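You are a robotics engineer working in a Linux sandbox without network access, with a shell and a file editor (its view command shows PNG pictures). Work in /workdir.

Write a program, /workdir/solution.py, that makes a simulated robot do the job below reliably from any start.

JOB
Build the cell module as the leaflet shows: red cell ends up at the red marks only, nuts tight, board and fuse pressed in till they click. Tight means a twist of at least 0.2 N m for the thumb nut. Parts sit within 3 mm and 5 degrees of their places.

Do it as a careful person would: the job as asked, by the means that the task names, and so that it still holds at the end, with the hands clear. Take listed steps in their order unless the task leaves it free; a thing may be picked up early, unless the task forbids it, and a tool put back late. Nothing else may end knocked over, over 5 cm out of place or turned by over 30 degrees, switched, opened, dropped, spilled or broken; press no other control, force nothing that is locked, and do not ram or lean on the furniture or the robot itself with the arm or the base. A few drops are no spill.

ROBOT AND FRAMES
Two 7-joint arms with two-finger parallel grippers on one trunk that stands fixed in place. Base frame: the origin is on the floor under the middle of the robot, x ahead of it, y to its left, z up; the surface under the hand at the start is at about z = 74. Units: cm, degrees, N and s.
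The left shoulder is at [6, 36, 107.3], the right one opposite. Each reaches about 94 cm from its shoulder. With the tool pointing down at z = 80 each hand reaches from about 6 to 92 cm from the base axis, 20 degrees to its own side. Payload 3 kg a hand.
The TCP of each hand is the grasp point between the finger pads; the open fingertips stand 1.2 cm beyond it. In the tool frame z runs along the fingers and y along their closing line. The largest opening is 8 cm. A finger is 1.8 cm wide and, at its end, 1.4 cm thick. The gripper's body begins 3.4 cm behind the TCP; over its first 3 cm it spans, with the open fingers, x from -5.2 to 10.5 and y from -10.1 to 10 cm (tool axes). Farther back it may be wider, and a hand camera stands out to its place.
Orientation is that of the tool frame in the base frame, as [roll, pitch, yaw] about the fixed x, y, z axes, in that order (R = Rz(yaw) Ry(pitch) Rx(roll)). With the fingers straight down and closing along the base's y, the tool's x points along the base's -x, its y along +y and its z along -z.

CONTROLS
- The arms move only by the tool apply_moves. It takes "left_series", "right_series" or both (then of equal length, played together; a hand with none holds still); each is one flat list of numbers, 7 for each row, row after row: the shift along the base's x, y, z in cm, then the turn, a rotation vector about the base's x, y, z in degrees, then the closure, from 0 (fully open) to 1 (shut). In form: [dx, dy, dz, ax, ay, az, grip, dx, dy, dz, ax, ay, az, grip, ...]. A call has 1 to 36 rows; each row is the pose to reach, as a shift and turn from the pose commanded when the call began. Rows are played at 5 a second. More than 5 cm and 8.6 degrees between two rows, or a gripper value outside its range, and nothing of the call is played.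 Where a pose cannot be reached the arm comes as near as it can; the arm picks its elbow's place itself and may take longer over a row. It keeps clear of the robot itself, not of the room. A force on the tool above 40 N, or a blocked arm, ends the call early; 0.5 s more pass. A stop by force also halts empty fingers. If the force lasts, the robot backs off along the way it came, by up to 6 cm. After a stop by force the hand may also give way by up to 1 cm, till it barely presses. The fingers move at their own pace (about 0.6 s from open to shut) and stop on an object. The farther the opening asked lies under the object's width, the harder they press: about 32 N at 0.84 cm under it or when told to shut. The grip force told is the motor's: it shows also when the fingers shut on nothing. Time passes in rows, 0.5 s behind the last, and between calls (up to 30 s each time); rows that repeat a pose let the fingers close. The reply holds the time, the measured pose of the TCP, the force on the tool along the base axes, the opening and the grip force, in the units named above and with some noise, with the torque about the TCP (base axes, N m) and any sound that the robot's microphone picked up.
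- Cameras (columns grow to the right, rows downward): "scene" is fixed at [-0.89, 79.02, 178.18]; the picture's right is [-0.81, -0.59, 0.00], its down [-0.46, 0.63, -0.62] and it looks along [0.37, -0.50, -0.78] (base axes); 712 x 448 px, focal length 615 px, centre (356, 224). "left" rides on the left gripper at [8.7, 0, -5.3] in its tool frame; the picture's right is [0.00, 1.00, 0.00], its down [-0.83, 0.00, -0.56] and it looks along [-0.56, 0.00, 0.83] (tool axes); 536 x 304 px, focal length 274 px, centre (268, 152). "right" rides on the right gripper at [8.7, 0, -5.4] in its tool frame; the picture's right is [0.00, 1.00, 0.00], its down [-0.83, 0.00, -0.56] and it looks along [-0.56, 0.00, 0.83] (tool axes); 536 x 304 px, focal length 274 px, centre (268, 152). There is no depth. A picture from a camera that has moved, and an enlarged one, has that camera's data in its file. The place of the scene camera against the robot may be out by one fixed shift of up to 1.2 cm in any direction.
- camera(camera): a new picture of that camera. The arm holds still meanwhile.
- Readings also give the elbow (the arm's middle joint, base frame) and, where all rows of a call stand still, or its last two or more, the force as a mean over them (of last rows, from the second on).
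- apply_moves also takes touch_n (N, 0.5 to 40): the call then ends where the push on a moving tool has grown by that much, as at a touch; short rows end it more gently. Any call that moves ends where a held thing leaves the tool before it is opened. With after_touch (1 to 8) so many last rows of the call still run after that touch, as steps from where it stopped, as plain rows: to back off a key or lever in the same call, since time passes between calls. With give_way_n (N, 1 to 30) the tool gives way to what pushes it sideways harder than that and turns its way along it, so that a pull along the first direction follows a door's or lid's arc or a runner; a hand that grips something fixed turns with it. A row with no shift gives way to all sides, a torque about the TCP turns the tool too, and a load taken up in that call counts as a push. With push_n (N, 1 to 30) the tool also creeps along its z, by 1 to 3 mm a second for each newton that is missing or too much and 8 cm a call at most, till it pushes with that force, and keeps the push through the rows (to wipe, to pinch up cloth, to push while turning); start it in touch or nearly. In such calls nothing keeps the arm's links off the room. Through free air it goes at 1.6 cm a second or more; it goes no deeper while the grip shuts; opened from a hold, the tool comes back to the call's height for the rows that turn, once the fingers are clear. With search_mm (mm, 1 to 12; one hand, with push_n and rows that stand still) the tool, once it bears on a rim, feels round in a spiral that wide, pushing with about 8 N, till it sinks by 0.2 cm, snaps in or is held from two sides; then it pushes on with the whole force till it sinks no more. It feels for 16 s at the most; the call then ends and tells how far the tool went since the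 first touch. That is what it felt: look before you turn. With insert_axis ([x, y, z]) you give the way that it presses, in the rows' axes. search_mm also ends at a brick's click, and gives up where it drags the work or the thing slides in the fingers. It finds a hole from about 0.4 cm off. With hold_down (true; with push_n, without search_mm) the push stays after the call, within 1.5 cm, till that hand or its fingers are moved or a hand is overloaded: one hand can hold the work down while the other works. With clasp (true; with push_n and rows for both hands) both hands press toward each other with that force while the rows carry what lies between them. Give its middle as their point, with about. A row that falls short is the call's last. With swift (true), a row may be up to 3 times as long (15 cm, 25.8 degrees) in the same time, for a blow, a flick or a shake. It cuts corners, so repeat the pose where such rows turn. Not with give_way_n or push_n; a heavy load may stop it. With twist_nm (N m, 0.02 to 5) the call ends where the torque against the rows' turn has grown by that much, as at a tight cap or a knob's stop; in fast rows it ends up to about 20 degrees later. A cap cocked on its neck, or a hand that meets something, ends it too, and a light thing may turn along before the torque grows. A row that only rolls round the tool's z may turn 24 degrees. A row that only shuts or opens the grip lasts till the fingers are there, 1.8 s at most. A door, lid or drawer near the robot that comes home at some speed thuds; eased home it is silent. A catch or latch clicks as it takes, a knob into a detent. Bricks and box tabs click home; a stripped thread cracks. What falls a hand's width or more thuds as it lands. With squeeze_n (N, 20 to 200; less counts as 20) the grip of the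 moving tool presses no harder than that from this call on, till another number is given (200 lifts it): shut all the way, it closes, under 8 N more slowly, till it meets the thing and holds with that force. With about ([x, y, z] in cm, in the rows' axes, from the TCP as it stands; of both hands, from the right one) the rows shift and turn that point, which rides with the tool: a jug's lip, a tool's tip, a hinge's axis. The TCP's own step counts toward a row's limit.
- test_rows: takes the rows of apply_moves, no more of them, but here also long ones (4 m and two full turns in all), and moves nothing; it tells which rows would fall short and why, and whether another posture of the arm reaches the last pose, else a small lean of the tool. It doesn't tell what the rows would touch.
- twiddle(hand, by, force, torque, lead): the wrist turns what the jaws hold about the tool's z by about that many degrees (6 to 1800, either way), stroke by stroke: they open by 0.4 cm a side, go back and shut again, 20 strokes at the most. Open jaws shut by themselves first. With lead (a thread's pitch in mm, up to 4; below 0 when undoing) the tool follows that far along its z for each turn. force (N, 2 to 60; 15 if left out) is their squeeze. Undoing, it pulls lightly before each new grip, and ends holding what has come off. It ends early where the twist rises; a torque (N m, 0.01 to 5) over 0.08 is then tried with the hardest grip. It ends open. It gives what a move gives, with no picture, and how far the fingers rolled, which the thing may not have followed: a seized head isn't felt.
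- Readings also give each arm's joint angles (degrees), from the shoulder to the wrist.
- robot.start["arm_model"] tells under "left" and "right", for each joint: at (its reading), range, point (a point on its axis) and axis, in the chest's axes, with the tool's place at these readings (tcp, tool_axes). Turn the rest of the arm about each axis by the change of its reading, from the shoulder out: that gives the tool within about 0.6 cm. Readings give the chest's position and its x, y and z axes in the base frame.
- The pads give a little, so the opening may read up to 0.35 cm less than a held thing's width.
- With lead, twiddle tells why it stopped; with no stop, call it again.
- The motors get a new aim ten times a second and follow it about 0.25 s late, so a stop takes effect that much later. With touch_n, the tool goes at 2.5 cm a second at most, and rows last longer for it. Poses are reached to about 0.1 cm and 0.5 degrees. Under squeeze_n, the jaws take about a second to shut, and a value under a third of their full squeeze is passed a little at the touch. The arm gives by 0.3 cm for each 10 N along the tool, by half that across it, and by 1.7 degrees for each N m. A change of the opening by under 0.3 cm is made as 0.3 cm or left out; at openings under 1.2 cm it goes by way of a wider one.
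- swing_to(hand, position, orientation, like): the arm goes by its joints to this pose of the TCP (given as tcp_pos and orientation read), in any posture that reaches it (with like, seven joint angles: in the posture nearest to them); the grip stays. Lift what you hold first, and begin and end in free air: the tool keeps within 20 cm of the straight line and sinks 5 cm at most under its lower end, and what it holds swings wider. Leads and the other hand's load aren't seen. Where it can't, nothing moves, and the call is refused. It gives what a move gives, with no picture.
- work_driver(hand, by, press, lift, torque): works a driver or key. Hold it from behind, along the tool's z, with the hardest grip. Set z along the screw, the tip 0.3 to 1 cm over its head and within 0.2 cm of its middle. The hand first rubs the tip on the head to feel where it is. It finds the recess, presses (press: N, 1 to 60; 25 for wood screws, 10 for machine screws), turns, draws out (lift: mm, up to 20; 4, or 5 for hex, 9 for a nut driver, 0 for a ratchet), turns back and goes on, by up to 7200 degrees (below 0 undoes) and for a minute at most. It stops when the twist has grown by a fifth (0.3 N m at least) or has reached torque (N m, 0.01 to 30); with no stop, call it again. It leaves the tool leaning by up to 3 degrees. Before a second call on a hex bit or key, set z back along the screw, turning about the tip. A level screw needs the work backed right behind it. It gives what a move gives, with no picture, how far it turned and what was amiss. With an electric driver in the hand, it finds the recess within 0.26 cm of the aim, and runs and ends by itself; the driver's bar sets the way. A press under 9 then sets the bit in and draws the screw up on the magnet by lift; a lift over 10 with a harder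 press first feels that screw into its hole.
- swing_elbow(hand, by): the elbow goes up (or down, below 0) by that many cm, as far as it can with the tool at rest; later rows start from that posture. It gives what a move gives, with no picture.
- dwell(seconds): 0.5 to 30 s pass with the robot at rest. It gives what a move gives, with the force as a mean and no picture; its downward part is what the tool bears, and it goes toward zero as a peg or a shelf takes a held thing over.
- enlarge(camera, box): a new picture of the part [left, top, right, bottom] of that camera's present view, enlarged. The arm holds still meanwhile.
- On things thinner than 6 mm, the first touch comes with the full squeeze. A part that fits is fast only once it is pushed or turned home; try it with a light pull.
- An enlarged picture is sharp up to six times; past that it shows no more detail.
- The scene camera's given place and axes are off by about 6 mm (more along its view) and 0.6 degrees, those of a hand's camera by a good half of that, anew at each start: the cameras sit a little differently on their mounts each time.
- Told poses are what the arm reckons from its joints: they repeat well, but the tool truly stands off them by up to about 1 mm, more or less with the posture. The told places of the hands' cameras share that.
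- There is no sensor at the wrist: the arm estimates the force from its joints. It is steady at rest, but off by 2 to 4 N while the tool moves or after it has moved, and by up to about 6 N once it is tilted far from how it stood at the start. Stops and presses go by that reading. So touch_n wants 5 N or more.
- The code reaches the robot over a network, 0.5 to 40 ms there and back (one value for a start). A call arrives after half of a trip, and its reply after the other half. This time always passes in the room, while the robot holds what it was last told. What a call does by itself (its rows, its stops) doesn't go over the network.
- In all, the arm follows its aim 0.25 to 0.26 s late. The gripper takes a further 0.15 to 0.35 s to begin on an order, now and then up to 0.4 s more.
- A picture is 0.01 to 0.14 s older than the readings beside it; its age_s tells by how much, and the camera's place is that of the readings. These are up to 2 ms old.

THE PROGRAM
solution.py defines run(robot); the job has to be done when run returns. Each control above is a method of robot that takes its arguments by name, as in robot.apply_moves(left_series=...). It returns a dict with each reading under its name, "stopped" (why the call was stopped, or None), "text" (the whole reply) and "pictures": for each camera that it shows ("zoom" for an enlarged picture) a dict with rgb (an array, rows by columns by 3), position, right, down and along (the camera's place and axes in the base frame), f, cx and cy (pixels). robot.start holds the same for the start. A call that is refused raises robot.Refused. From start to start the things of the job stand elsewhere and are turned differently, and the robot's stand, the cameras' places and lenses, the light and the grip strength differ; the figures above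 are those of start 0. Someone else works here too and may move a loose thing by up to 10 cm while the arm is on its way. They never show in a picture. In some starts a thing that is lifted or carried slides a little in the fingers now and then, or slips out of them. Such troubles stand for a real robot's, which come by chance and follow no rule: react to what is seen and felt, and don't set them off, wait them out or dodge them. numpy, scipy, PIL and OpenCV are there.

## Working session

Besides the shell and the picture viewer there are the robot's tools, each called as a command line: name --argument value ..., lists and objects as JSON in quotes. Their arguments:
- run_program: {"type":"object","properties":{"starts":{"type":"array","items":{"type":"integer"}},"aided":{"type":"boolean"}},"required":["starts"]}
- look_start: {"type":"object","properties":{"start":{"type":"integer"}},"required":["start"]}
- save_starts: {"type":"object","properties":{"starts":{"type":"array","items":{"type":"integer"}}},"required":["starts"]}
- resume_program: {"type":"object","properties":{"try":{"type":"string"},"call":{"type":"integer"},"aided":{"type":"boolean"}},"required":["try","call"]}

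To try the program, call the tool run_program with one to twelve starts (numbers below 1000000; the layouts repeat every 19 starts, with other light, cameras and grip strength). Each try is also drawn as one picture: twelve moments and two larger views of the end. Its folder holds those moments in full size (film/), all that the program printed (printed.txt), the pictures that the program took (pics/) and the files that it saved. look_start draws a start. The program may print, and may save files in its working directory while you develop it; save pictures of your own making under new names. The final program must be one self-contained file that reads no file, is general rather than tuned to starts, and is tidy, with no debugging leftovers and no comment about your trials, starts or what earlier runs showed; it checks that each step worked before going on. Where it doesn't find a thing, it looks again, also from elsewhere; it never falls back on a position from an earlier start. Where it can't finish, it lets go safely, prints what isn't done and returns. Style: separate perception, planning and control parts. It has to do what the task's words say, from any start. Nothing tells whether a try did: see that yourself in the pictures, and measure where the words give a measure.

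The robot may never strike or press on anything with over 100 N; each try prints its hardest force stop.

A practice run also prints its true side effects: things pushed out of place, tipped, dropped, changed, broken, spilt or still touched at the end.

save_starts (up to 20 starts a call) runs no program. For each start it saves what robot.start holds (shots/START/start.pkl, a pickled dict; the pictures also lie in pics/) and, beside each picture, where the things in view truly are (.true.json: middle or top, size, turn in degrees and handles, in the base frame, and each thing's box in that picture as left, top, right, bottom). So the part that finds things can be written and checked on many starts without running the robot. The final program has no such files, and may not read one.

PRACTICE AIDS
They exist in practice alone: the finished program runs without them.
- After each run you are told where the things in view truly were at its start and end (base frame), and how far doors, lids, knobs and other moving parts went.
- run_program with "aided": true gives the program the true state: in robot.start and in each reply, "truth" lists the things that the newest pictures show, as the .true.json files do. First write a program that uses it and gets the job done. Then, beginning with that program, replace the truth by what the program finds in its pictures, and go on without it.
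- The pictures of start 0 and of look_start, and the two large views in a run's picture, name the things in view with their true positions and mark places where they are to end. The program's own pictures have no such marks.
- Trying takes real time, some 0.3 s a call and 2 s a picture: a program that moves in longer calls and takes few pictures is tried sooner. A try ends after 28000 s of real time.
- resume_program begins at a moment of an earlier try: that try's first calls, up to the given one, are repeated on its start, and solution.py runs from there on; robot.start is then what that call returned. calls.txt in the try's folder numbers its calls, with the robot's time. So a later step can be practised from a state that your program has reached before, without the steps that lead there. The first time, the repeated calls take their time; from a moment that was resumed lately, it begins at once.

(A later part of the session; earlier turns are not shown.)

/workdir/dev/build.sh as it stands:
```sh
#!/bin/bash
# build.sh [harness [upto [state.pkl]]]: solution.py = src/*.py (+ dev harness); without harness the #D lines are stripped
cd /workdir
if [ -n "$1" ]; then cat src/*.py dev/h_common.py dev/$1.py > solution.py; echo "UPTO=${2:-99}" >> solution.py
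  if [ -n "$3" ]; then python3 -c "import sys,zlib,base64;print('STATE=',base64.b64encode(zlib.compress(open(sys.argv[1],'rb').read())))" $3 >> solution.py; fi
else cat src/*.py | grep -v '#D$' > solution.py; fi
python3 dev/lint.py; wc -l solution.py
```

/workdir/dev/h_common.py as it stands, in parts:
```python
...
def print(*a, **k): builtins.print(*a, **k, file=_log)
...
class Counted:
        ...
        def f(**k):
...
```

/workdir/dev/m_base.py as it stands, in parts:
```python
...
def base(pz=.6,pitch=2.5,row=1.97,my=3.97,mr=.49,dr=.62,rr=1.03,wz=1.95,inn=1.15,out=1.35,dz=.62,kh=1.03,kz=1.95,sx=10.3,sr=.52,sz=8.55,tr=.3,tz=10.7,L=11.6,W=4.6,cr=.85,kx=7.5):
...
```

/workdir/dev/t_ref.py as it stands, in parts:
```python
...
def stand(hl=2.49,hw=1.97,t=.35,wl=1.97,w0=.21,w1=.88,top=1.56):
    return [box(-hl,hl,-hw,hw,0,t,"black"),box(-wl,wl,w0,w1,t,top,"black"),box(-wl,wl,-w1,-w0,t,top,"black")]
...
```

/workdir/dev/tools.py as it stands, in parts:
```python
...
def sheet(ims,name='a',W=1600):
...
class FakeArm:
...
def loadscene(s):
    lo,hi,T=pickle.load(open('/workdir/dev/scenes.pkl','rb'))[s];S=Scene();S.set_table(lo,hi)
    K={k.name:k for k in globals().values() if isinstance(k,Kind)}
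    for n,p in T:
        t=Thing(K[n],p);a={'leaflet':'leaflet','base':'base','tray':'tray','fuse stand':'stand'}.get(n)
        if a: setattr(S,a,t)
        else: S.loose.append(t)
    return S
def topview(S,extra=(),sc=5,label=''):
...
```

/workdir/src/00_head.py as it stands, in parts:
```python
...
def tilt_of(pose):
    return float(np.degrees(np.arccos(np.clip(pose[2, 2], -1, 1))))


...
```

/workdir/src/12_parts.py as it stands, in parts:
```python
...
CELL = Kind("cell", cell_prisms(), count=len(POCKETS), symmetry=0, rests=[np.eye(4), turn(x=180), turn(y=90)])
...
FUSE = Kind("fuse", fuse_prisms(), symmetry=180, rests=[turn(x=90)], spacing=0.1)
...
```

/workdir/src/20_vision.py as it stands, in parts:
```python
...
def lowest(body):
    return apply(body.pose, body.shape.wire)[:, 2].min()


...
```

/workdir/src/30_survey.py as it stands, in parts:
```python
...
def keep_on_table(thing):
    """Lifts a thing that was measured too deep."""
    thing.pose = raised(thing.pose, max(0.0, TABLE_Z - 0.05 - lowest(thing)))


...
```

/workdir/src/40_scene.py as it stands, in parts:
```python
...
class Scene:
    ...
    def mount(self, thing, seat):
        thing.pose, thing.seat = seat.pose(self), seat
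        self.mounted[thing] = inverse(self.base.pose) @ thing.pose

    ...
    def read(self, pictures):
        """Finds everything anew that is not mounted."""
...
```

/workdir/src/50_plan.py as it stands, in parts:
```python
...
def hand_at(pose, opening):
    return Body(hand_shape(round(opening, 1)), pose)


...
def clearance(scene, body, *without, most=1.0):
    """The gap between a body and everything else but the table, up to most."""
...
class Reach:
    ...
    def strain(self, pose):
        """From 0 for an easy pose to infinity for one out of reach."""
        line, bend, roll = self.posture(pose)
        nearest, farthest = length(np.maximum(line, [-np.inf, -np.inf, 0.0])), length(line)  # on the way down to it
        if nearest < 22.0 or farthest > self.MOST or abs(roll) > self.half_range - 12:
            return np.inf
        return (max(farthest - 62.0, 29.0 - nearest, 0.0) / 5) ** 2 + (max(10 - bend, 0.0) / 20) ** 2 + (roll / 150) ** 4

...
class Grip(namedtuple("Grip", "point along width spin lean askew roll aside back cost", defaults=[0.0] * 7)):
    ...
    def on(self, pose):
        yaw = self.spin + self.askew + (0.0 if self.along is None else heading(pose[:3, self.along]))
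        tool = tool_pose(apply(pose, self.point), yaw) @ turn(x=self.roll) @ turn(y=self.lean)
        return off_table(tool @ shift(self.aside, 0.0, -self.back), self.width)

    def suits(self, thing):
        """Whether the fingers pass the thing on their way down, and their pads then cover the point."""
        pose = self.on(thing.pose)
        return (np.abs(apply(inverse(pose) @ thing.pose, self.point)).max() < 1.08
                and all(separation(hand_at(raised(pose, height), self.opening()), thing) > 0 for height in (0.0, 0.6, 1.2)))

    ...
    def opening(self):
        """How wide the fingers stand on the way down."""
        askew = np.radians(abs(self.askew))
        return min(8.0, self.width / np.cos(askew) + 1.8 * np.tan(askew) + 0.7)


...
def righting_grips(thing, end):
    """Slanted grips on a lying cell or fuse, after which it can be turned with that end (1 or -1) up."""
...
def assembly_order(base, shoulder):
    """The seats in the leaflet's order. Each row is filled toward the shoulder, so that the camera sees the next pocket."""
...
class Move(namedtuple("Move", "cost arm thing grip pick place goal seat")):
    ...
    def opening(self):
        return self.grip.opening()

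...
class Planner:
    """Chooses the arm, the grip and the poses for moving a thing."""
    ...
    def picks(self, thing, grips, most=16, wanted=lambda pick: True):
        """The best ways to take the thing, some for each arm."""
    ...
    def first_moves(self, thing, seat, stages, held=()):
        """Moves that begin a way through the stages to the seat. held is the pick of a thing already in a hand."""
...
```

```bash
cd /workdir; cat src/70_job.py
```

```text
# ======================================================================================
# The job
# ======================================================================================

MOST_SETBACKS = 8
NUDGES = (0.0, -4.0, 2.0)  # how far ahead the views of the table are shifted when it is searched again
RUN_DOWN = 1980  # the turn that takes a nut most of the way down its stud
NUT_OPENING = WIDTHS[NUT] + 1.0
TIGHT = 0.2  # N m
MOST_STROKES, STRONG_GRIP = 36, 29.0
CLICK_FORCES = (18.0, 24.0, 30.0)
PADS = Shape(pad_prisms(), spacing=0.08)


class Job:
    def __init__(self, robot):
        self.scene = Scene()
        self.arms = [Arm(robot, side, self.scene) for side in ("left", "right")]
        self.seats, self.failed, self.just_seen, self.just_surveyed = [], [], [], False

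    def use(self, arm):
        """Gets the other arm out of the way, and this one into a good posture."""
        for one in self.arms:
            if not one.parked and (one is not arm or one.is_twisted()):
                one.park()
        return arm

    def planner(self):
        return Planner(self.scene, self.arms, self.failed)

    # Looking

    def visits(self, arm, poses):
        """Takes the arm to each of the poses in turn, but for those that it cannot go to."""
        for pose in poses:
            clear = clearance(self.scene, hand_at(pose, 8.0), most=1.0) >= 1.0 and arm.reach.strain(pose) < np.inf
            route = clear and self.use(arm).way_to(pose, arm.opening if arm.load else 8.0)
            if route:
                arm.travel(pose, 8.0, route)
                yield True

    def view_from(self, arm, poses, points=None, most=None):
        return [arm.look(points) for _ in itertools.islice(self.visits(arm, poses), most)]

    def check_surroundings(self, arm, middle, radius):
        """Makes sure that nothing has come near a point since the table was last searched."""
        strange = 0.0 if self.just_surveyed else self.scene.strange_area(arm.look(), middle, radius)
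        print("  strange %.1f" % strange, end="")  #D
        if strange > 2.0:
            raise Lost("a thing that was moved")

    def overview(self, nudge):
        """Pictures of the whole table from above."""
        (near, right), (_, left) = self.scene.low, self.scene.high
        pictures = []
        for arm, end in zip(self.arms, (left, right)):
            middle = (left + right) / 2
            spots = [(12, 0.2, 24), (12, 0.62, 24), (25, 0.62, 16)]
            poses = [view_pose(np.array([near + x + nudge + 47 * np.tan(np.radians(34 - lean)), middle + part * (end - middle), TABLE_Z]),
                               47 / np.cos(np.radians(34 - lean)), 0.0, lean) for x, part, lean in spots]
            pictures += self.view_from(arm, poses)
        return pictures

    def calibrate(self, arm):
        """Finds how the hand camera truly sits, from its own fingers and from the base while the wrist turns over it."""
        base, pictures, gauges = self.scene.base, [], []
        inward = unit((arm.reach.shoulder - base.position) * [1, 1, 0])
        spots = [base.position + 17.0 * UP + back * inward for back in range(0, 25, 4)]
        spot = next((spot for spot in spots if arm.reach.strain(tool_pose(spot)) < 1.0), spots[-1])
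        easy = -arm.reach.roll(tool_pose(spot))
        for spin in (-100, 0, 100):
            for picture in self.view_from(arm, [tool_pose(spot, easy + spin)], outline(base)):
                pictures.append(picture)
                gauges.append((arm.look(), Body(PADS, arm.pose)))
                gauges[-1][0].riders.clear()
        share = self.scene.fit_mount(arm.mount, pictures, gauges)
        print("calibrated", arm.side, len(pictures), "%.2f" % share, np.array([agreement([p], [b]) for p, b in gauges]), offset_from(np.eye(4), arm.mount.pose), base.position, np.array([yaw_of(base.pose), tilt_of(base.pose)]))  #D
        if len(pictures) < 2 or share < 0.65:
            raise Lost("the base")

    def get_to_know(self, nudge):
        """Finds the table, and on it the base, calibrates the hand cameras and finds everything else."""
        first = []
        for arm in self.arms:
            arm.parked = True
        for arm in self.arms:
            arm.travel(view_pose(np.array([52.0, 0.7 * arm.reach.shoulder[1], TABLE_Z]), 54.0, 0.0, 22.0), 8.0)
            first.append(arm.look())
        self.scene.set_table(*Finder(first).find_table())
        pictures = self.overview(nudge)
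        self.scene.read_frame(pictures)
        for arm in self.arms[::-1]:
            self.calibrate(arm)
        self.scene.read(pictures)
        self.seats = assembly_order(self.scene.base, self.arms[0].reach.shoulder)

    def survey(self, nudge):
        self.scene.read(self.overview(nudge))
        self.just_seen, self.just_surveyed = [], True

    def find_again(self, arm, thing, pick):
        """Takes a close look at a loose thing and its surroundings; at one that has fallen, from more sides."""
        yaw, outward = swing_and_yaw(pick)[1], heading(thing.position - arm.reach.shoulder)
        others = [view_pose(thing.position, away, yaw + spin, 8.0) for away in (22.0, 32.0) for spin in (0, 45, -45, 90, -90)]
        from_afar = [view_pose(thing.position, away, outward + spin, -15.0) for away in (24.0, 32.0) for spin in (-20, 20)]
        all_round = [view_pose(thing.position, away, yaw + spin, lean) for away in (20.0, 30.0, 42.0)
                     for lean in (20.0, 0.0, 40.0, -20.0) for spin in sorted(range(-150, 181, 30), key=abs)]
        poses = [above(tool_pose(pick[:3, 3], yaw), 8.0), *others, *from_afar, *all_round]
        arm = next((one for one in sorted(self.arms, key=lambda one: one is not arm) if any(self.visits(one, poses))), None)
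        if not arm:
            raise Lost(f"a view of the {thing.kind.name}")
        self.check_surroundings(arm, thing.position, 40.0)
        pictures = [arm.look(outline(thing), margin=1.0)]
        if is_lying(thing) or thing.astray:
            poses = [view_pose(thing.position, 24.0, yaw + spin, lean) for spin, lean in ((-20, -8.0), (20, 32.0))]
            pictures += self.view_from(arm, poses + from_afar[::-1] + all_round[::-7], outline(thing), most=2)
        before = thing.pose  #D
        share = fit(pictures, {thing: resting_doubt(thing, 0.4)}, self.scene.things(), reach=0.6, rounds=8)
        finder = self.scene.finder(pictures, thing)
        found = finder.best_near(thing, 1.0, 15.0) if share < 0.6 and len(pictures) > 1 else finder.best_flip(thing, 1.02)
        thing.pose = found.pose
        keep_on_table(thing)
        print("  look", thing.kind.name, len(pictures), "share %.2f" % share, thing.position - before[:3, 3], thing.position, "%.0f" % tilt_of(thing.pose), np.array(finder.ratios))  #D
        if found is not thing and len(pictures) == 1:
            thing.astray = True
        elif max(share, agreement(pictures, [thing], self.scene.things())) > 0.35:
            self.just_seen.append(thing)
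        else:
            raise Lost(f"the {thing.kind.name}")

    def check_hold(self, arm):
        """Measures how the load sits in the fingers, between which it may have slid or swung. Tells whether that worked."""
        load = arm.load
        for widely, margin, enough in ((False, 0.5, 0.55), (True, 2.0, 0.42)):
            picture = arm.look(outline(load), margin)
            picture.riders.pop()
            share = self.scene.fit_held(picture, load, arm.pose, widely)
            print("  hold %.2f" % share, (inverse(arm.pose) @ load.pose)[:3, 3] - arm.hold[:3, 3], rotation_between(arm.hold, inverse(arm.pose) @ load.pose))  #D
            if share > enough:
                arm.hold = inverse(arm.pose) @ load.pose
                return True
            load.pose = arm.pose @ arm.hold
        return False

    def check_place(self, holder, pictures):
        """Measures where the module, the clamp bar on it or the fuse stand is."""
        scene, target, parts = self.scene, holder, [holder]
        if holder is scene.base:
            target, parts = Thing(scene.module_kind(vague=[CELL]), holder.pose), [holder, *scene.mounted]
        spreads = doubt(holder.pose, [0.2, 0.2, 0.04, 0.05, 0.05, 0.5])
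        before = holder.pose  #D
        share = fit(pictures, {target: spreads}, scene.things(*parts), reach=0.4, rounds=8)
        print("  place", holder.kind.name, len(pictures), "%.2f" % share, offset_from(before, target.pose))  #D
        if share < 0.45:
            raise Lost(f"the {holder.kind.name}")
        holder.pose = target.pose
        if holder is not scene.stand:
            scene.keep_together(holder)

    def side_views(self, arm=None):
        """Two pictures of the module from its long side that faces the robot."""
        base = self.scene.base
        arm = arm or min(self.arms, key=lambda one: length(one.reach.shoulder - base.position))
        across = wrap(2 * heading(base.pose[:3, 1])) / 2
        poses = [view_pose(base.position + 6 * UP, 24.0, across + spin, 8.0) for spin in (-25, 25, 0, -50, 50)]
        return self.view_from(arm, poses, outline(base), most=2)

    def inspect(self, thing, pictures):
        """Measures how a mounted part sits. Tells whether it is in its seat, else takes it for loose."""
        scene, spreads = self.scene, {}
        if len(pictures) > 1:
            spreads = {part: doubt(part.pose, [0.1, 0.1, 0.05, 0.3, 0.3, 0.5])
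                       for part in [scene.base, *scene.mounted] if part.kind is not CELL}
        spreads[thing] = doubt(thing.pose, [0.15, 0.15, 0.1 + thing.seat.catch / 3, 1.0, 1.0, 1.0])
        fit(pictures, spreads, scene.things(), reach=0.4, rounds=8)
        share, (distance, angle) = agreement(pictures, [thing], scene.things()), thing.seat.errors(scene, thing)
        print("  inspect", len(pictures), "%.2f" % share, thing.kind.name, offset_from(thing.seat.pose(scene), thing.pose))  #D
        if share < 0.3 or distance > 0.3 or angle > 4.0:
            scene.unmount(thing)
        scene.note_places()
        return thing in scene.mounted

    def confirm(self, thing, pictures):
        if not self.inspect(thing, pictures):
            raise Lost(f"the {thing.kind.name}, which is not in its seat")

    # Moving things

    def first_feasible(self, choices):
        """The best move that its arm can follow, from the first list that has one; or None."""
        for moves in choices:
            moves = sorted(moves, key=lambda move: move.cost)
            for move in moves[:3] + moves[3:60:6]:
                first, *others = move.stations()
                if self.use(move.arm).way_to(first, move.opening(), then=others):
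                    return move
                self.failed.append(move)
        return None

    def still_holds(self, move):
        """Looks closely at the thing of a move, and tells whether the move suits what is seen."""
        thing, before = move.thing, move.thing.pose
        if move.arm.load or thing in self.just_seen:
            return True
        self.find_again(move.arm, thing, move.pick)
        return (isinstance(move, Move) and length(rotation_between(before, thing.pose)) < 20 and move.grip.suits(thing)
                and clearance(self.scene, hand_at(move.grip.on(thing.pose), move.opening()), thing) > 0)

    def shove(self, move):
        """Pushes a thing along gently."""
        arm = move.arm
        arm.travel(above(move.pick, move.fingers), move.fingers)
        arm.descend(raised(move.pick, 3.0))
        if not arm.creep(move.pick, 0.35):
            arm.creep(move.place, 0.35, TOUCH + 2)
            arm.follow([shift(*0.4 * unit(move.pick[:3, 3] - move.place[:3, 3])) @ arm.pose])
        print("  shoved", move.fingers, move.pick[:3, 3], move.place[:3, 3], arm.pose[:3, 3])  #D
        raise Lost(f"the {move.thing.kind.name}, which had to be pushed free")

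    def take(self, move):
        arm, thing, grip = move.arm, move.thing, move.grip
        pick = grip.on(thing.pose)
        hand = hand_at(pick, grip.opening())
        arm.travel(above(pick, grip.opening()), grip.opening())
        arm.descend(raised(pick, outline(thing)[:, 2].max() + 0.5 - lowest(hand)))
        if arm.creep(pick, 0.35) and arm.pose[2, 3] - pick[2, 3] > 0.25:
            self.scene.cramped.append(thing.position)
            raise Lost(f"the room round the {thing.kind.name}")
        arm.set_opening(0.0)
        print("  gripped", arm.side, arm.opening, np.round(grip[0], 1), grip[1], np.round(np.array(grip[2:], float), 1), (arm.pose[:3, 3] - pick[:3, 3]))  #D
        if not grip.is_met_by(arm.opening):
            arm.set_opening(grip.opening())
            raise Lost(f"the {thing.kind.name}")
        arm.load, arm.grip, arm.hold = thing, grip, held_pose(thing, grip, arm.pose)
        self.scene.loose.remove(thing)
        arm.follow([raised(arm.pose, 1.5)])

    def let_go(self, arm):
        """Opens the fingers as far as there is room, and lifts the hand."""
        arm.load = None
        wider = [min(8.0, arm.grip.width + more) for more in (2.0, 1.0)]
        arm.set_opening(next((opening for opening in wider if clearance(self.scene, hand_at(arm.pose, opening)) > 0.3
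                              and lowest(hand_at(arm.pose, opening)) > TABLE_Z + 0.05), arm.grip.width + RELEASE))
        arm.follow([raised(arm.pose, 1.5), above(arm.pose, arm.opening)])

    def hover(self, arm, place):
        """Takes the load over its place, or a little beside that if it stands out better there."""
        pose = above(place, arm.opening, arm.carried())
        if not any(self.visits(arm, before_plain_ground(self.scene, pose, arm.carried()))):
            arm.travel(pose)

    def put_down(self, arm, goal, near):
        """Sets the load down on a free spot of the table."""
        def place(height=0.0):
            return off_table(raised(tool_for(arm.load.kind, goal, arm.hold, near), height), arm.grip.width)

        thing = arm.load
        self.scene.shunned.append(goal[:2, 3])
        self.hover(arm, place())
        seen = self.check_hold(arm)
        if seen:
            self.check_surroundings(arm, goal[:3, 3], length(thing.shape.high[:2]) + 8.0)
        arm.descend(place(1.0 if seen else 4.0))
        arm.creep(place(-0.1), 0.12)
        print("  put down", bool(arm.reply["stopped"]), arm.pose[2, 3] - place()[2, 3])  #D
        self.let_go(arm)
        thing.pose, thing.astray = goal, not seen
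        self.scene.loose.append(thing)
        self.scene.shunned.pop()

    def lower_as_it_is(self, arm):
        """Lowers the load, however it is turned, onto the first free spot of the table that the hand can get over."""
        over = above(arm.pose, arm.opening, arm.carried())
        spots = self.planner().free_spots(arm.load, 4.0, 20)
        if not any(self.visits(arm, [shift(*(spot - arm.load.position[:2])) @ over for spot in spots])):
            raise Lost(f"a free spot for the {arm.load.kind.name}")
        arm.creep(raised(arm.pose, TABLE_Z - lowest(arm.load)), 0.3)
        self.let_go(arm)

    def set_aside(self, arm):
        """Gets rid of a load gently."""
        planner = self.planner()
        move = self.first_feasible(planner.clearing([arm.load], planner.held()))
        return self.deliver(move) if move else self.lower_as_it_is(arm)

    def hand_over(self, giver, place, pick):
        """Holds the load out, and has the other hand take it from its other side."""
        taker, thing = pick.arm, giver.load
        giver.travel(place)
        self.check_hold(giver)
        pose = thing.pose @ inverse(pick.hold)
        taker.travel(pose @ shift(z=-10.0), pick.grip.width + HANDING_ROOM)
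        if not taker.creep(pose, 0.4):
            taker.set_opening(0.0)
        print("  taken over", taker.opening, pick.grip.width, taker.reply["left_wrist_force"], taker.reply["right_wrist_force"])  #D
        leaving = giver if pick.grip.is_met_by(taker.opening) else taker
        if leaving is giver:
            giver.load, thing.astray = None, True
            taker.load, taker.grip, taker.hold = thing, pick.grip, pick.hold
        leaving.set_opening(leaving.opening + HANDING_ROOM)
        leaving.follow([leaving.pose @ shift(z=-10.0)])
        leaving.park()
        if leaving is taker:
            raise Lost(f"the {thing.kind.name} in the other hand")
        taker.travel(above(tool_pose(taker.pose[:3, 3], -taker.reach.roll(tool_pose(taker.pose[:3, 3]))), taker.opening, taker.carried()))

    def line_up(self, arm, seat, near):
        """Brings the load just over its seat, by close looks at both. Gives the hand's pose with the load home."""
        def place():
            return tool_for(seat.kind, seat.pose(self.scene), arm.hold, near)

        holder = seat.holder(self.scene)
        if seat.kind is CELL:
            self.hover(arm, place())
            self.check_place(holder, [arm.look(outline(holder))])
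        else:
            over = raised(above(place(), arm.opening, arm.carried()), 3.0)
            across = holder.pose[:3, 1] * (12.0 if seat.support is BASE else 6.0)
            poses = [shift(*part * across) @ over for part in (-1, 1, -0.5, 0.5)] + [over, raised(over, -3.0)]
            self.check_place(holder, self.view_from(arm, poses, outline(holder), most=2))
            self.hover(arm, place())
        if not self.check_hold(arm):
            raise Lost(f"the {seat.kind.name} in the fingers")
        if clearance(self.scene, hand_at(place(), arm.opening)) < -0.1:
            raise Lost(f"the room for the fingers, in which the {seat.kind.name} has slid")
        arm.descend(raised(place(), seat.entry + 0.6))
        if seat.kind is CELL:
            spot = seat.pose(self.scene)[:3, 3]
            self.check_place(holder, [arm.look(spot + list(itertools.product((-5, 5), (-5, 5), (-3,))))])
        arm.follow([raised(place(), seat.entry + 0.3)])
        return place()

    def lower_in(self, arm, seat, home):
        """Lowers the load into its seat, and feels for the way in if it bears on a rim."""
        def height():
            return arm.pose[2, 3] - home[2, 3] - seat.catch

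        arm.clicked = False
        if not arm.creep(raised(home, seat.entry - 0.3), 0.1):
            arm.creep(raised(home, -0.2), 0.15)
        print("  seat", bool(arm.reply["stopped"]), "%.2f" % (arm.pose[2, 3] - home[2, 3]), arm.reply[arm.side + "_wrist_force"], arm.pose[:2, 3] - home[:2, 3])  #D
        if height() > 0.4:
            arm.push([10.0], search_mm=3.0)
            print("  felt", "%.2f" % (arm.pose[2, 3] - home[2, 3]), arm.reply[arm.side + "_wrist_force"], arm.pose[:2, 3] - home[:2, 3])  #D
        if not arm.clicked and (abs(height()) > 0.4 or length(arm.pose[:2, 3] - home[:2, 3]) > 0.55):
            raise Lost(f"the seat of the {seat.name}")

    def run_down(self, arm, seat):
        """Takes a fresh, centred grip on the nut that rests on its stud, and turns it most of the way down."""
        arm.load = None
        arm.set_opening(NUT_OPENING)
        resting = raised(seat.pose(self.scene), seat.catch)
        arm.follow([tool_pose(apply(resting, NUT_GRIP), swing_and_yaw(arm.pose)[1])])
        arm.screw(RUN_DOWN)

    def deliver(self, move):
        arm, thing, seat = move.arm, move.thing, move.seat
        if isinstance(move.goal, Pick):
            return self.hand_over(arm, move.place, move.goal)
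        if not seat:
            return self.put_down(arm, move.goal, move.place)
        self.lower_in(arm, seat, self.line_up(arm, seat, move.place))
        if seat.kind is NUT:
            self.run_down(arm, seat)
        elif seat.catch:
            arm.push(CLICK_FORCES)
            thing.fast = arm.clicked
        self.let_go(arm)
        if seat is IN_STAND:
            thing.pose = seat.pose(self.scene)
            self.scene.loose.append(thing)
            return
        self.scene.mount(thing, seat)
        if not thing.fast:
            self.confirm(thing, [arm.look(outline(thing))] if seat.kind is CELL else self.side_views(arm))

    def advance(self, seat):
        """Makes one move toward filling the seat."""
        move = self.first_feasible(self.planner().choices(seat))
        if not move:
            raise Lost(f"a way to take the {seat.kind.name}")
        self.failed.append(move)
        if self.still_holds(move):
            self.use(move.arm)
            if isinstance(move, Shove):
                self.shove(move)
            if not move.arm.load:
                self.take(move)
            self.deliver(move)
            self.just_seen, self.just_surveyed = [], False
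        self.failed.pop()

    # Making things fast

    def reach_for(self, thing, opening):
        """Brings a hand to a mounted part, with room for its wrist to turn either way. Gives the arm."""
        picks = self.planner().picks(thing, fastening_grips(thing))
        for _, arm, grip, pose, _ in sorted(picks, key=lambda pick: pick.cost + abs(pick.arm.reach.roll(pick.pose)) / 60)[:6]:
            if self.use(arm).way_to(above(pose, 8.0), 8.0, then=[pose]):
                self.check_place(self.scene.mounted_of(BAR)[0], self.side_views(arm))
                arm.travel(above(grip.on(thing.pose), opening), opening)
                arm.descend(grip.on(thing.pose))
                return arm
        raise Lost(f"a way to the {thing.seat.name}")

    def tighten(self, nut):
        """Turns a nut on until it withstands the twist that counts as tight, and then gives it some more.
        A weak grip slips soon after that twist; then the bar is pressed down, so that the nut turns further."""
        nut.pose = raised(nut.pose, nut.seat.pose(self.scene)[2, 3] - nut.position[2])
        self.scene.note_places()
        arm = self.reach_for(nut, NUT_OPENING)
        middle, firm = arm.pose, 0
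        for _ in range(MOST_STROKES):
            force, resisted = arm.wring(middle, 80, twist_nm=0.9 * TIGHT)
            firm += resisted
            if firm == 2:
                if force < STRONG_GRIP:
                    arm.wring(middle, 80, push_n=15.0)
                for _ in range(2):
                    arm.wring(middle, 40, twist_nm=2 * TIGHT)
                return arm.withdraw()
        raise Lost(f"the {nut.seat.name}, which does not get tight")

    def press(self, thing):
        """Presses a part that has not clicked yet home with the shut fingers."""
        arm = self.reach_for(thing, 0.0)
        arm.clicked = False
        arm.creep(raised(arm.pose, -1.0), 0.15)
        arm.push(CLICK_FORCES)
        arm.withdraw()
        thing.fast = arm.clicked
        if not thing.fast:
            raise Lost(f"the {thing.seat.name}, which does not click")

    def fasten(self, seat):
        """Makes the parts of the seat's step fast. Each nut lifts the bar's other end, so they are tightened in turn."""
        parts = self.scene.mounted_of(seat.kind)
        if seat.kind is not NUT:
            return self.press(*parts)
        for nut in (parts[1], parts[0], parts[1]):
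            self.tighten(nut)
        for nut in parts:
            nut.fast = True

    # The whole

    def recover(self, setbacks):
        """Lifts the hands clear and empties them, lets things come to rest and looks at the whole table anew."""
        for arm in self.arms:
            arm.withdraw()
        for arm in self.arms:
            if setbacks % (5 if arm.load else 3) == 0:
                arm.park()
            if arm.load:
                self.set_aside(arm)
        self.arms[0].call("dwell", seconds=2.0)
        self.survey(NUDGES[(setbacks - 1) % len(NUDGES)])
        for seat in self.scene.empty(self.seats):
            for thing in [thing for thing in self.scene.loose if thing.kind is seat.kind and seat.is_open(self.scene)]:
                if np.less(seat.errors(self.scene, thing), (0.6, 10.0)).all():
                    self.scene.loose.remove(thing)
                    self.scene.mount(thing, seat)
                    self.inspect(thing, self.side_views())
        for thing in self.scene.lying_on_top():
            self.confirm(thing, self.side_views())

    def work_left(self):
        return unfinished(self.scene, self.seats)

    def build(self):
        """Works through the seats in their order, and gives up after too many setbacks or steps without progress."""
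        setbacks, steps, in_doubt = 0, 0, False
        while (not self.seats or self.work_left()) and setbacks < MOST_SETBACKS and steps < 5 * MOST_SETBACKS:
            before, steps = self.work_left(), steps + 1
            try:
                if not self.seats:
                    self.get_to_know(NUDGES[setbacks % len(NUDGES)])
                elif in_doubt:
                    self.recover(setbacks)
                elif self.scene.empty(before[:1]):
                    self.advance(before[0])
                else:
                    self.fasten(before[0])
                in_doubt = False
            except Lost as lost:
                print(f"Looking again for {lost}.")
                setbacks, in_doubt = setbacks + 1, True
            if not in_doubt and (not before or len(self.work_left()) < len(before)):
                setbacks, steps = 0, 0

    def review(self):
        """Takes a last look at the parts on the clamp bar."""
        pictures = self.side_views()
        for thing in [thing for thing in self.scene.mounted if thing.seat.support is BAR]:
            self.inspect(thing, pictures)

    def leave(self):
        """Empties the hands and takes them clear of everything."""
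        emptying = (self.set_aside, self.lower_as_it_is)
        for step, arm in itertools.product((Arm.withdraw, *emptying, Arm.park), self.arms):
            try:
                if arm.load or step not in emptying:
                    step(arm)
            except Exception as error:  # the other steps have to be tried all the same
                print(f"While clearing up: {error!r}")


def run(robot):
    job = Job(robot)
    try:
        job.build()
        if job.seats and not job.work_left():
            job.review()
    except Exception as error:  # whatever it is, the hands have to be emptied and taken clear
        print(f"Stopped early: {error!r}")
    job.leave()
    left = [seat.name for seat in job.work_left()] if job.seats else ["everything"]
    print(f"Not done: {', '.join(left)}." if left else "The module is built.")
```

```bash
cd /workdir; cat > dev/t_l2.py <<'E'
exec(open('/workdir/dev/tools.py').read())
ims=[]
for s in (2,12,18):
    S=loadscene(s)
    print(s,[(t.kind.name,np.round(t.position,1),round(tilt_of(t.pose))) for t in S.loose if t.kind is FUSE or (s==18 and t.kind is CELL)], S.stand and S.stand.position, S.base.position)
    ims.append(topview(S,label=s,sc=6))
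sheet(ims)
E
python3 dev/t_l2.py
```

```text
2 [('fuse', array([ 63.3, -50.8,  74.1]), 93)] [ 59.972 -44.086  73.883] [51.464 -8.15  73.986]
12 [] [ 69.964 -49.006  73.962] [ 64.797 -13.687  73.953]
18 [('cell', array([59.1,  4.3, 75.7]), 83), ('cell', array([69.4, 14.9, 77.9]), 0), ('cell', array([64.3, 18.8, 77.9]), 0), ('cell', array([54.2, 18.7, 77.9]), 0), ('cell', array([64.3, 22.9, 77.9]), 180), ('cell', array([64.4, 10.8, 77.9]), 180), ('cell', array([46.6, 20.5, 77.5]), 0), ('cell', array([59.3, 18.8, 77.9]), 180), ('cell', array([54.3, 10.7, 77.9]), 180), ('cell', array([59.3, 14.8, 77.9]), 180), ('cell', array([54.3, 14.7, 77.9]), 180), ('cell', array([78.6, 16. , 77.5]), 180), ('fuse', array([ 69.8, -33.1,  74.3]), 88)] [ 70.227 -43.821  73.999] [63.226 -8.614 74.08 ]
```

View /workdir/v/a.png

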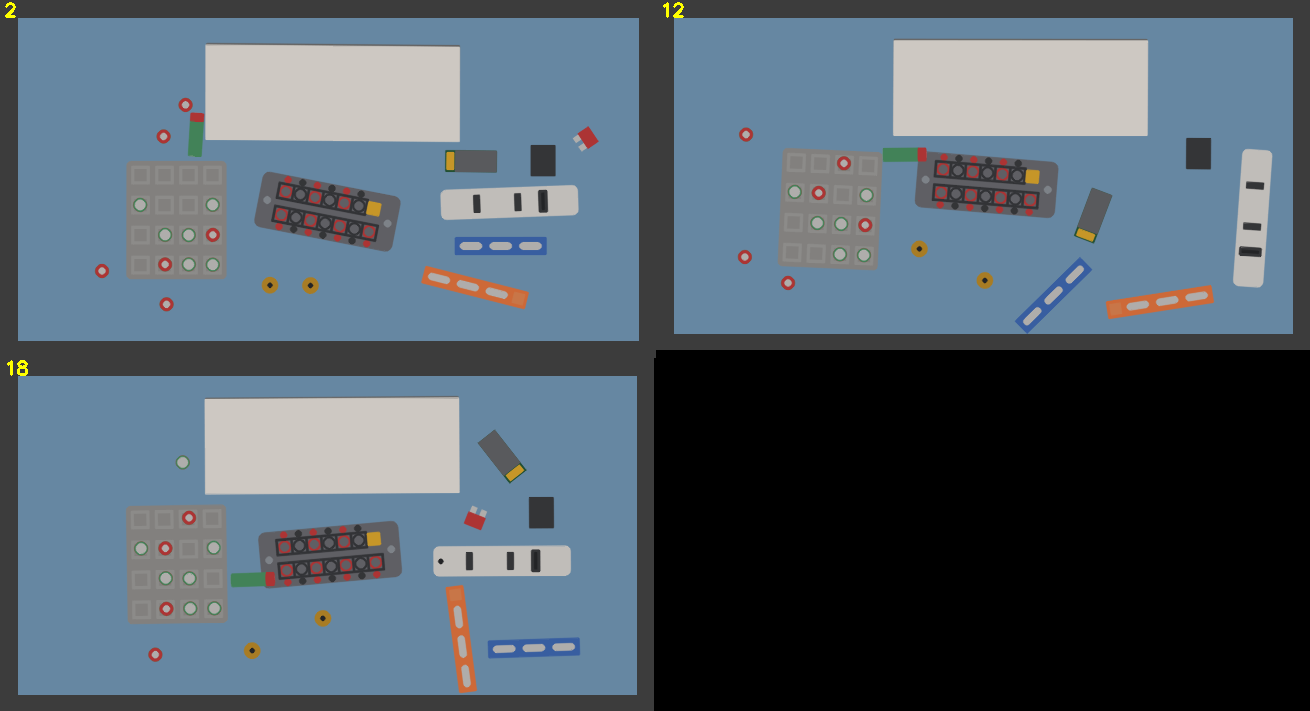

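```bash
cd /workdir; cat > dev/t_l2.py <<'E'
exec(open('/workdir/dev/tools.py').read())
arms=[FakeArm('left'),FakeArm('right')]
S=loadscene(2)
order=assembly_order(S.base,arms[0].reach.shoulder)
for seat in order[:-1]:
    t=next(t for t in S.loose if t.kind is seat.kind);S.loose.remove(t);t.pose=seat.pose(S);S.mount(t,seat)
seat=order[-1];f=S.loose[0]
print(f.pose, lowest(f), FUSE.rests)
def rep():
    P=Planner(S,arms,[])
    print('picks',[(p.arm.side,round(p.cost,1),p.grip.lean) for p in P.picks(f,righting_grips(f,1))])
    for g in righting_grips(f,1):
        pose=g.on(f.pose);print(g.suits(f),arms[1].reach.strain(pose),clearance(S,hand_at(pose,g.opening()),f),lowest(hand_at(pose,g.opening())))
    for st in ((),(P.righting,),(P.shifting,),(P.shifting,P.righting)):
        t0=time.time();ms=P.first_moves(f,seat,st);print(len(st),len(ms),min([m.cost for m in ms],default=None),time.time()-t0)
rep()
keep_on_table(f);print(f.pose);rep()
E
python3 dev/t_l2.py; ls runs | grep -E "start(2|21|40|59|78)$"
```

```text
[[  0.833   0.024   0.552  63.264]
 [  0.553  -0.053  -0.832 -50.77 ]
 [  0.009   0.998  -0.057  74.058]
 [  0.      0.      0.      1.   ]] 73.50405256371266 [array([[ 1.  ,  0.  ,  0.  ,  0.  ],
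       [ 0.  ,  0.  , -1.  ,  0.  ],
       [ 0.  ,  1.  ,  0.  ,  0.43],
       [ 0.  ,  0.  ,  0.  ,  1.  ]])]
picks []
False 1.428662218960439 -5.606117776473846 74.12
False 0.25381736374255814 -1.3892619382809706 74.12
0 0 None 0.0002880096435546875
1 0 None 0.00041556358337402344
1 0 None 16.190261363983154
2 0 None 2.9980340003967285
[[  0.833   0.024   0.552  63.264]
 [  0.553  -0.053  -0.832 -50.77 ]
 [  0.009   0.998  -0.057  74.504]
 [  0.      0.      0.      1.   ]]
picks []
True 1.428662218960439 -5.606117776473846 74.12
True 0.25381736374255814 -1.3892619382809706 74.12
0 0 None 0.0002636909484863281
1 0 None 0.0003848075866699219
1 101 2.6314506934488873 0.9821758270263672
2 110 2.8995676976679206 0.8330159187316895
006_start2
031_start2
032_start2
033_start2
035_start2
047_start21
048_start21
048_start40
050_start21
070_start59
075_start78
```

```bash
cd /workdir; cat dev/h2.py dev/h_common.py dev/sum.sh; dev/build.sh h2
```

```text
def run(robot):
    t0=time.time();robot,job,done=begin(robot);adv,rec,fas=job.advance,job.recover,job.fasten
    class Done(Exception): pass
    def head(seat,tag):
        save_state(job,robot,0)
        k=[s.name for s in job.seats].index(seat.name)
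        if k>=UPTO: raise Done
        print('==',k,tag,seat.name,'call',robot.n,'real %.0f'%(time.time()-t0))
    def advance(seat,**kw): head(seat,'');adv(seat,**kw)
    def fasten(seat): head(seat,'fasten');fas(seat)
    def recover(n):
        save_state(job,robot,-1);print('== recover',n,'call',robot.n);recs.append(n)
        if len(recs)>globals().get('MOSTREC',14): raise Done
        rec(n);print('   loose',[(t.kind.name,*np.round(t.position,1).tolist(),round(tilt_of(t.pose))) for t in job.scene.loose])
    recs=[];job.advance,job.recover,job.fasten=advance,recover,fasten
    if done<0:
        for n in range(1,7):
            try: job.recover(n); break
            except Lost as lost: print('Looking again for',lost)
    if 'PRE' in globals(): PRE(job)
    try: job.build();save_state(job,robot,0);job.work_left() or job.review();job.leave()
    except Done: pass
    builtins.print('END call',robot.n,'real %.0f'%(time.time()-t0),'recoveries',len(recs),[s.name for s in job.work_left()][:1])


# ---- dev harness
import pickle, time, traceback, base64, zlib
np.set_printoptions(precision=2, suppress=True, linewidth=200)
import builtins
_log = open('log.txt', 'a', buffering=1) if __name__ != 'solution_check' else None
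def print(*a, **k): builtins.print(*a, **k, file=_log)
_jl = open('joints.txt', 'a', buffering=1) if __name__ != 'solution_check' else None
_fit, _count = fit, [0]
_nm = lambda b: getattr(getattr(b, 'kind', None), 'name', None)
_K = {k.name: k for k in list(globals().values()) if isinstance(k, Kind)}
def _pic(p):
    return dict(rgb=p.rgb, f=p.focal, cx=p.centre[0], cy=p.centre[1], position=p.told[:3, 3], right=p.told[:3, 0], down=p.told[:3, 1], along=p.told[:3, 2], mount=p.mount.pose, tool=p.riders[0].pose, open=-2 * p.riders[0].shape.low[1] - 5.4, riders=[(_nm(b), b.pose) for b in p.riders[1:]])
def fit(pictures, spreads, others=(), reach=0.6, rounds=6, **k):
    before = {t: t.pose for t in spreads}
    share = _fit(pictures, spreads, others, reach, rounds, **k)
    if 0 < len(pictures) <= 3 and rounds > 6 and not k:
        _count[0] += 1
        bodies = [t for t in spreads if isinstance(t, Body)]
        print('  [%d]' % _count[0], end='')
        pickle.dump(dict(pics=[_pic(p) for p in pictures],
                         free=[(_nm(b).replace('module', 'base'), before[b], b.pose, spreads[b]) for b in bodies], others=[(_nm(b), b.pose) for b in others if b not in bodies and _nm(b)], reach=reach), open('fit%03d.pkl' % _count[0], 'wb'))
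    return share
class Counted:
    def __init__(self, robot, state=None):
        self._r, self.n, self.Refused = robot, 0, robot.Refused
        self.start = dict(robot.start)
        if state:
            self.start.update(state['start']); self.n = state['n']
    def __getattr__(self, name):
        def f(**k):
            self.n += 1
            r = getattr(self._r, name)(**k)
            self.last = r
            for sd in ('left', 'right'):
                if sd + '_elbow' in r and (k.get('hand') == sd or sd + '_series' in k) and name != 'test_rows': _jl.write('%d %s %s %s %s %s %s\n' % (self.n, name, sd, r[sd + '_joint angles'], r[sd + '_elbow'], r[sd + '_tcp_pos'], r[sd + '_orientation']))
            if name == 'test_rows' and 'fall short' in r['text']: print('   call', self.n, 'test:', r['text'][:260])
            if r.get('stopped') or r.get('heard'): print('   call', self.n, name, 'STOP', (r.get('stopped') or '').replace('the force on the tool changed by as much as was asked; the commanded pose now lies on the row\'s line, as far along as the tool got', 'touch'), '| sound', r.get('heard'))
            return r
        return f
def save_state(job, robot, done):
    S = job.scene; T = lambda t: t and (t.kind.name, t.pose)
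    p0 = robot.start['pictures']
    st = dict(measured=1, n=robot.n, done=done, low=S.low, high=S.high, fixed=[T(t) for t in (S.leaflet, S.base, S.tray, S.stand)], loose=[T(t) for t in S.loose], mounted=[T(t) for t in S.mounted], seats=[t.seat.name for t in S.mounted], fast=[t.fast for t in S.mounted], order=[t.name for t in job.seats],
              arms=[dict(mount=a.mount.pose, parked=a.parked, asked=a.asked, load=T(a.load), hold=a.hold, grip=a.grip and tuple(a.grip)) for a in job.arms],
              start=dict(arm_model=robot.start['arm_model'], pictures={k: dict(f=p0[k]['f'], position=[0,0,0], right=[1,0,0], down=[0,1,0], along=[0,0,1], rgb=np.zeros(p0[k]['rgb'].shape[:2] + (0,))) for k in ('left', 'right')}))
    pickle.dump(st, open('state%04d.pkl' % robot.n, 'wb'))
def begin(robot):
    st = pickle.loads(zlib.decompress(base64.b64decode(STATE))) if 'STATE' in globals() else None
    robot = Counted(robot, st); job = Job(robot); S = job.scene
    if not st:
        return robot, job, 0
    T = lambda t: t and Thing(_K[t[0]], t[1])
    S.set_table(st['low'], st['high']); S.leaflet, S.base, S.tray, S.stand = map(T, st['fixed']); S.loose = list(map(T, st['loose']))
    N = {t.name: t for t in assembly_order(S.base, job.arms[0].reach.shoulder)}; job.seats = [N[n] for n in st['order']]
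    for t, n in zip(st['mounted'], st['seats']):
        x = T(t); S.mount(x, N[n]); x.fast = st.get('fast', [False] * 30)[st['seats'].index(n)]
        if st.get('measured'): x.pose = t[1]; S.mounted[x] = inverse(S.base.pose) @ t[1]
    for a, d in zip(job.arms, st['arms']):
        a.read(robot.start)
        a.mount.pose, a.parked, a.asked, a.load, a.hold, a.grip = d['mount'], d['parked'], d['asked'], T(d['load']), d['hold'], d['grip'] and Grip(*d['grip'])
    return robot, job, st['done']
#!/bin/bash
# sum.sh RUN: the setbacks of each start
cd /workdir; for d in runs/$1_*; do f=$d/log.txt; [ -f $f ] || f=$d/printed.txt; awk -v d=$d '/^== [0-9]/{cur=$0} /Looking again|While clearing/{c=cur; sub(/ real.*/,"",c); sub(/call/,"|",c); print d, c, "|", $0}' $f | sed 's/runs\/[0-9]*_start//; s/Looking again for//; s/  */ /g' | cut -c1-150; done | awk -F'|' '{k=$1 $3; if(k==p){n++} else {if(p!="")print q, (n>1?"x"n:""); n=1; p=k; q=$0}} END{print q, (n>1?"x"n:"")}'
UNDEFINED PRE in run 2632
2655 solution.py
```

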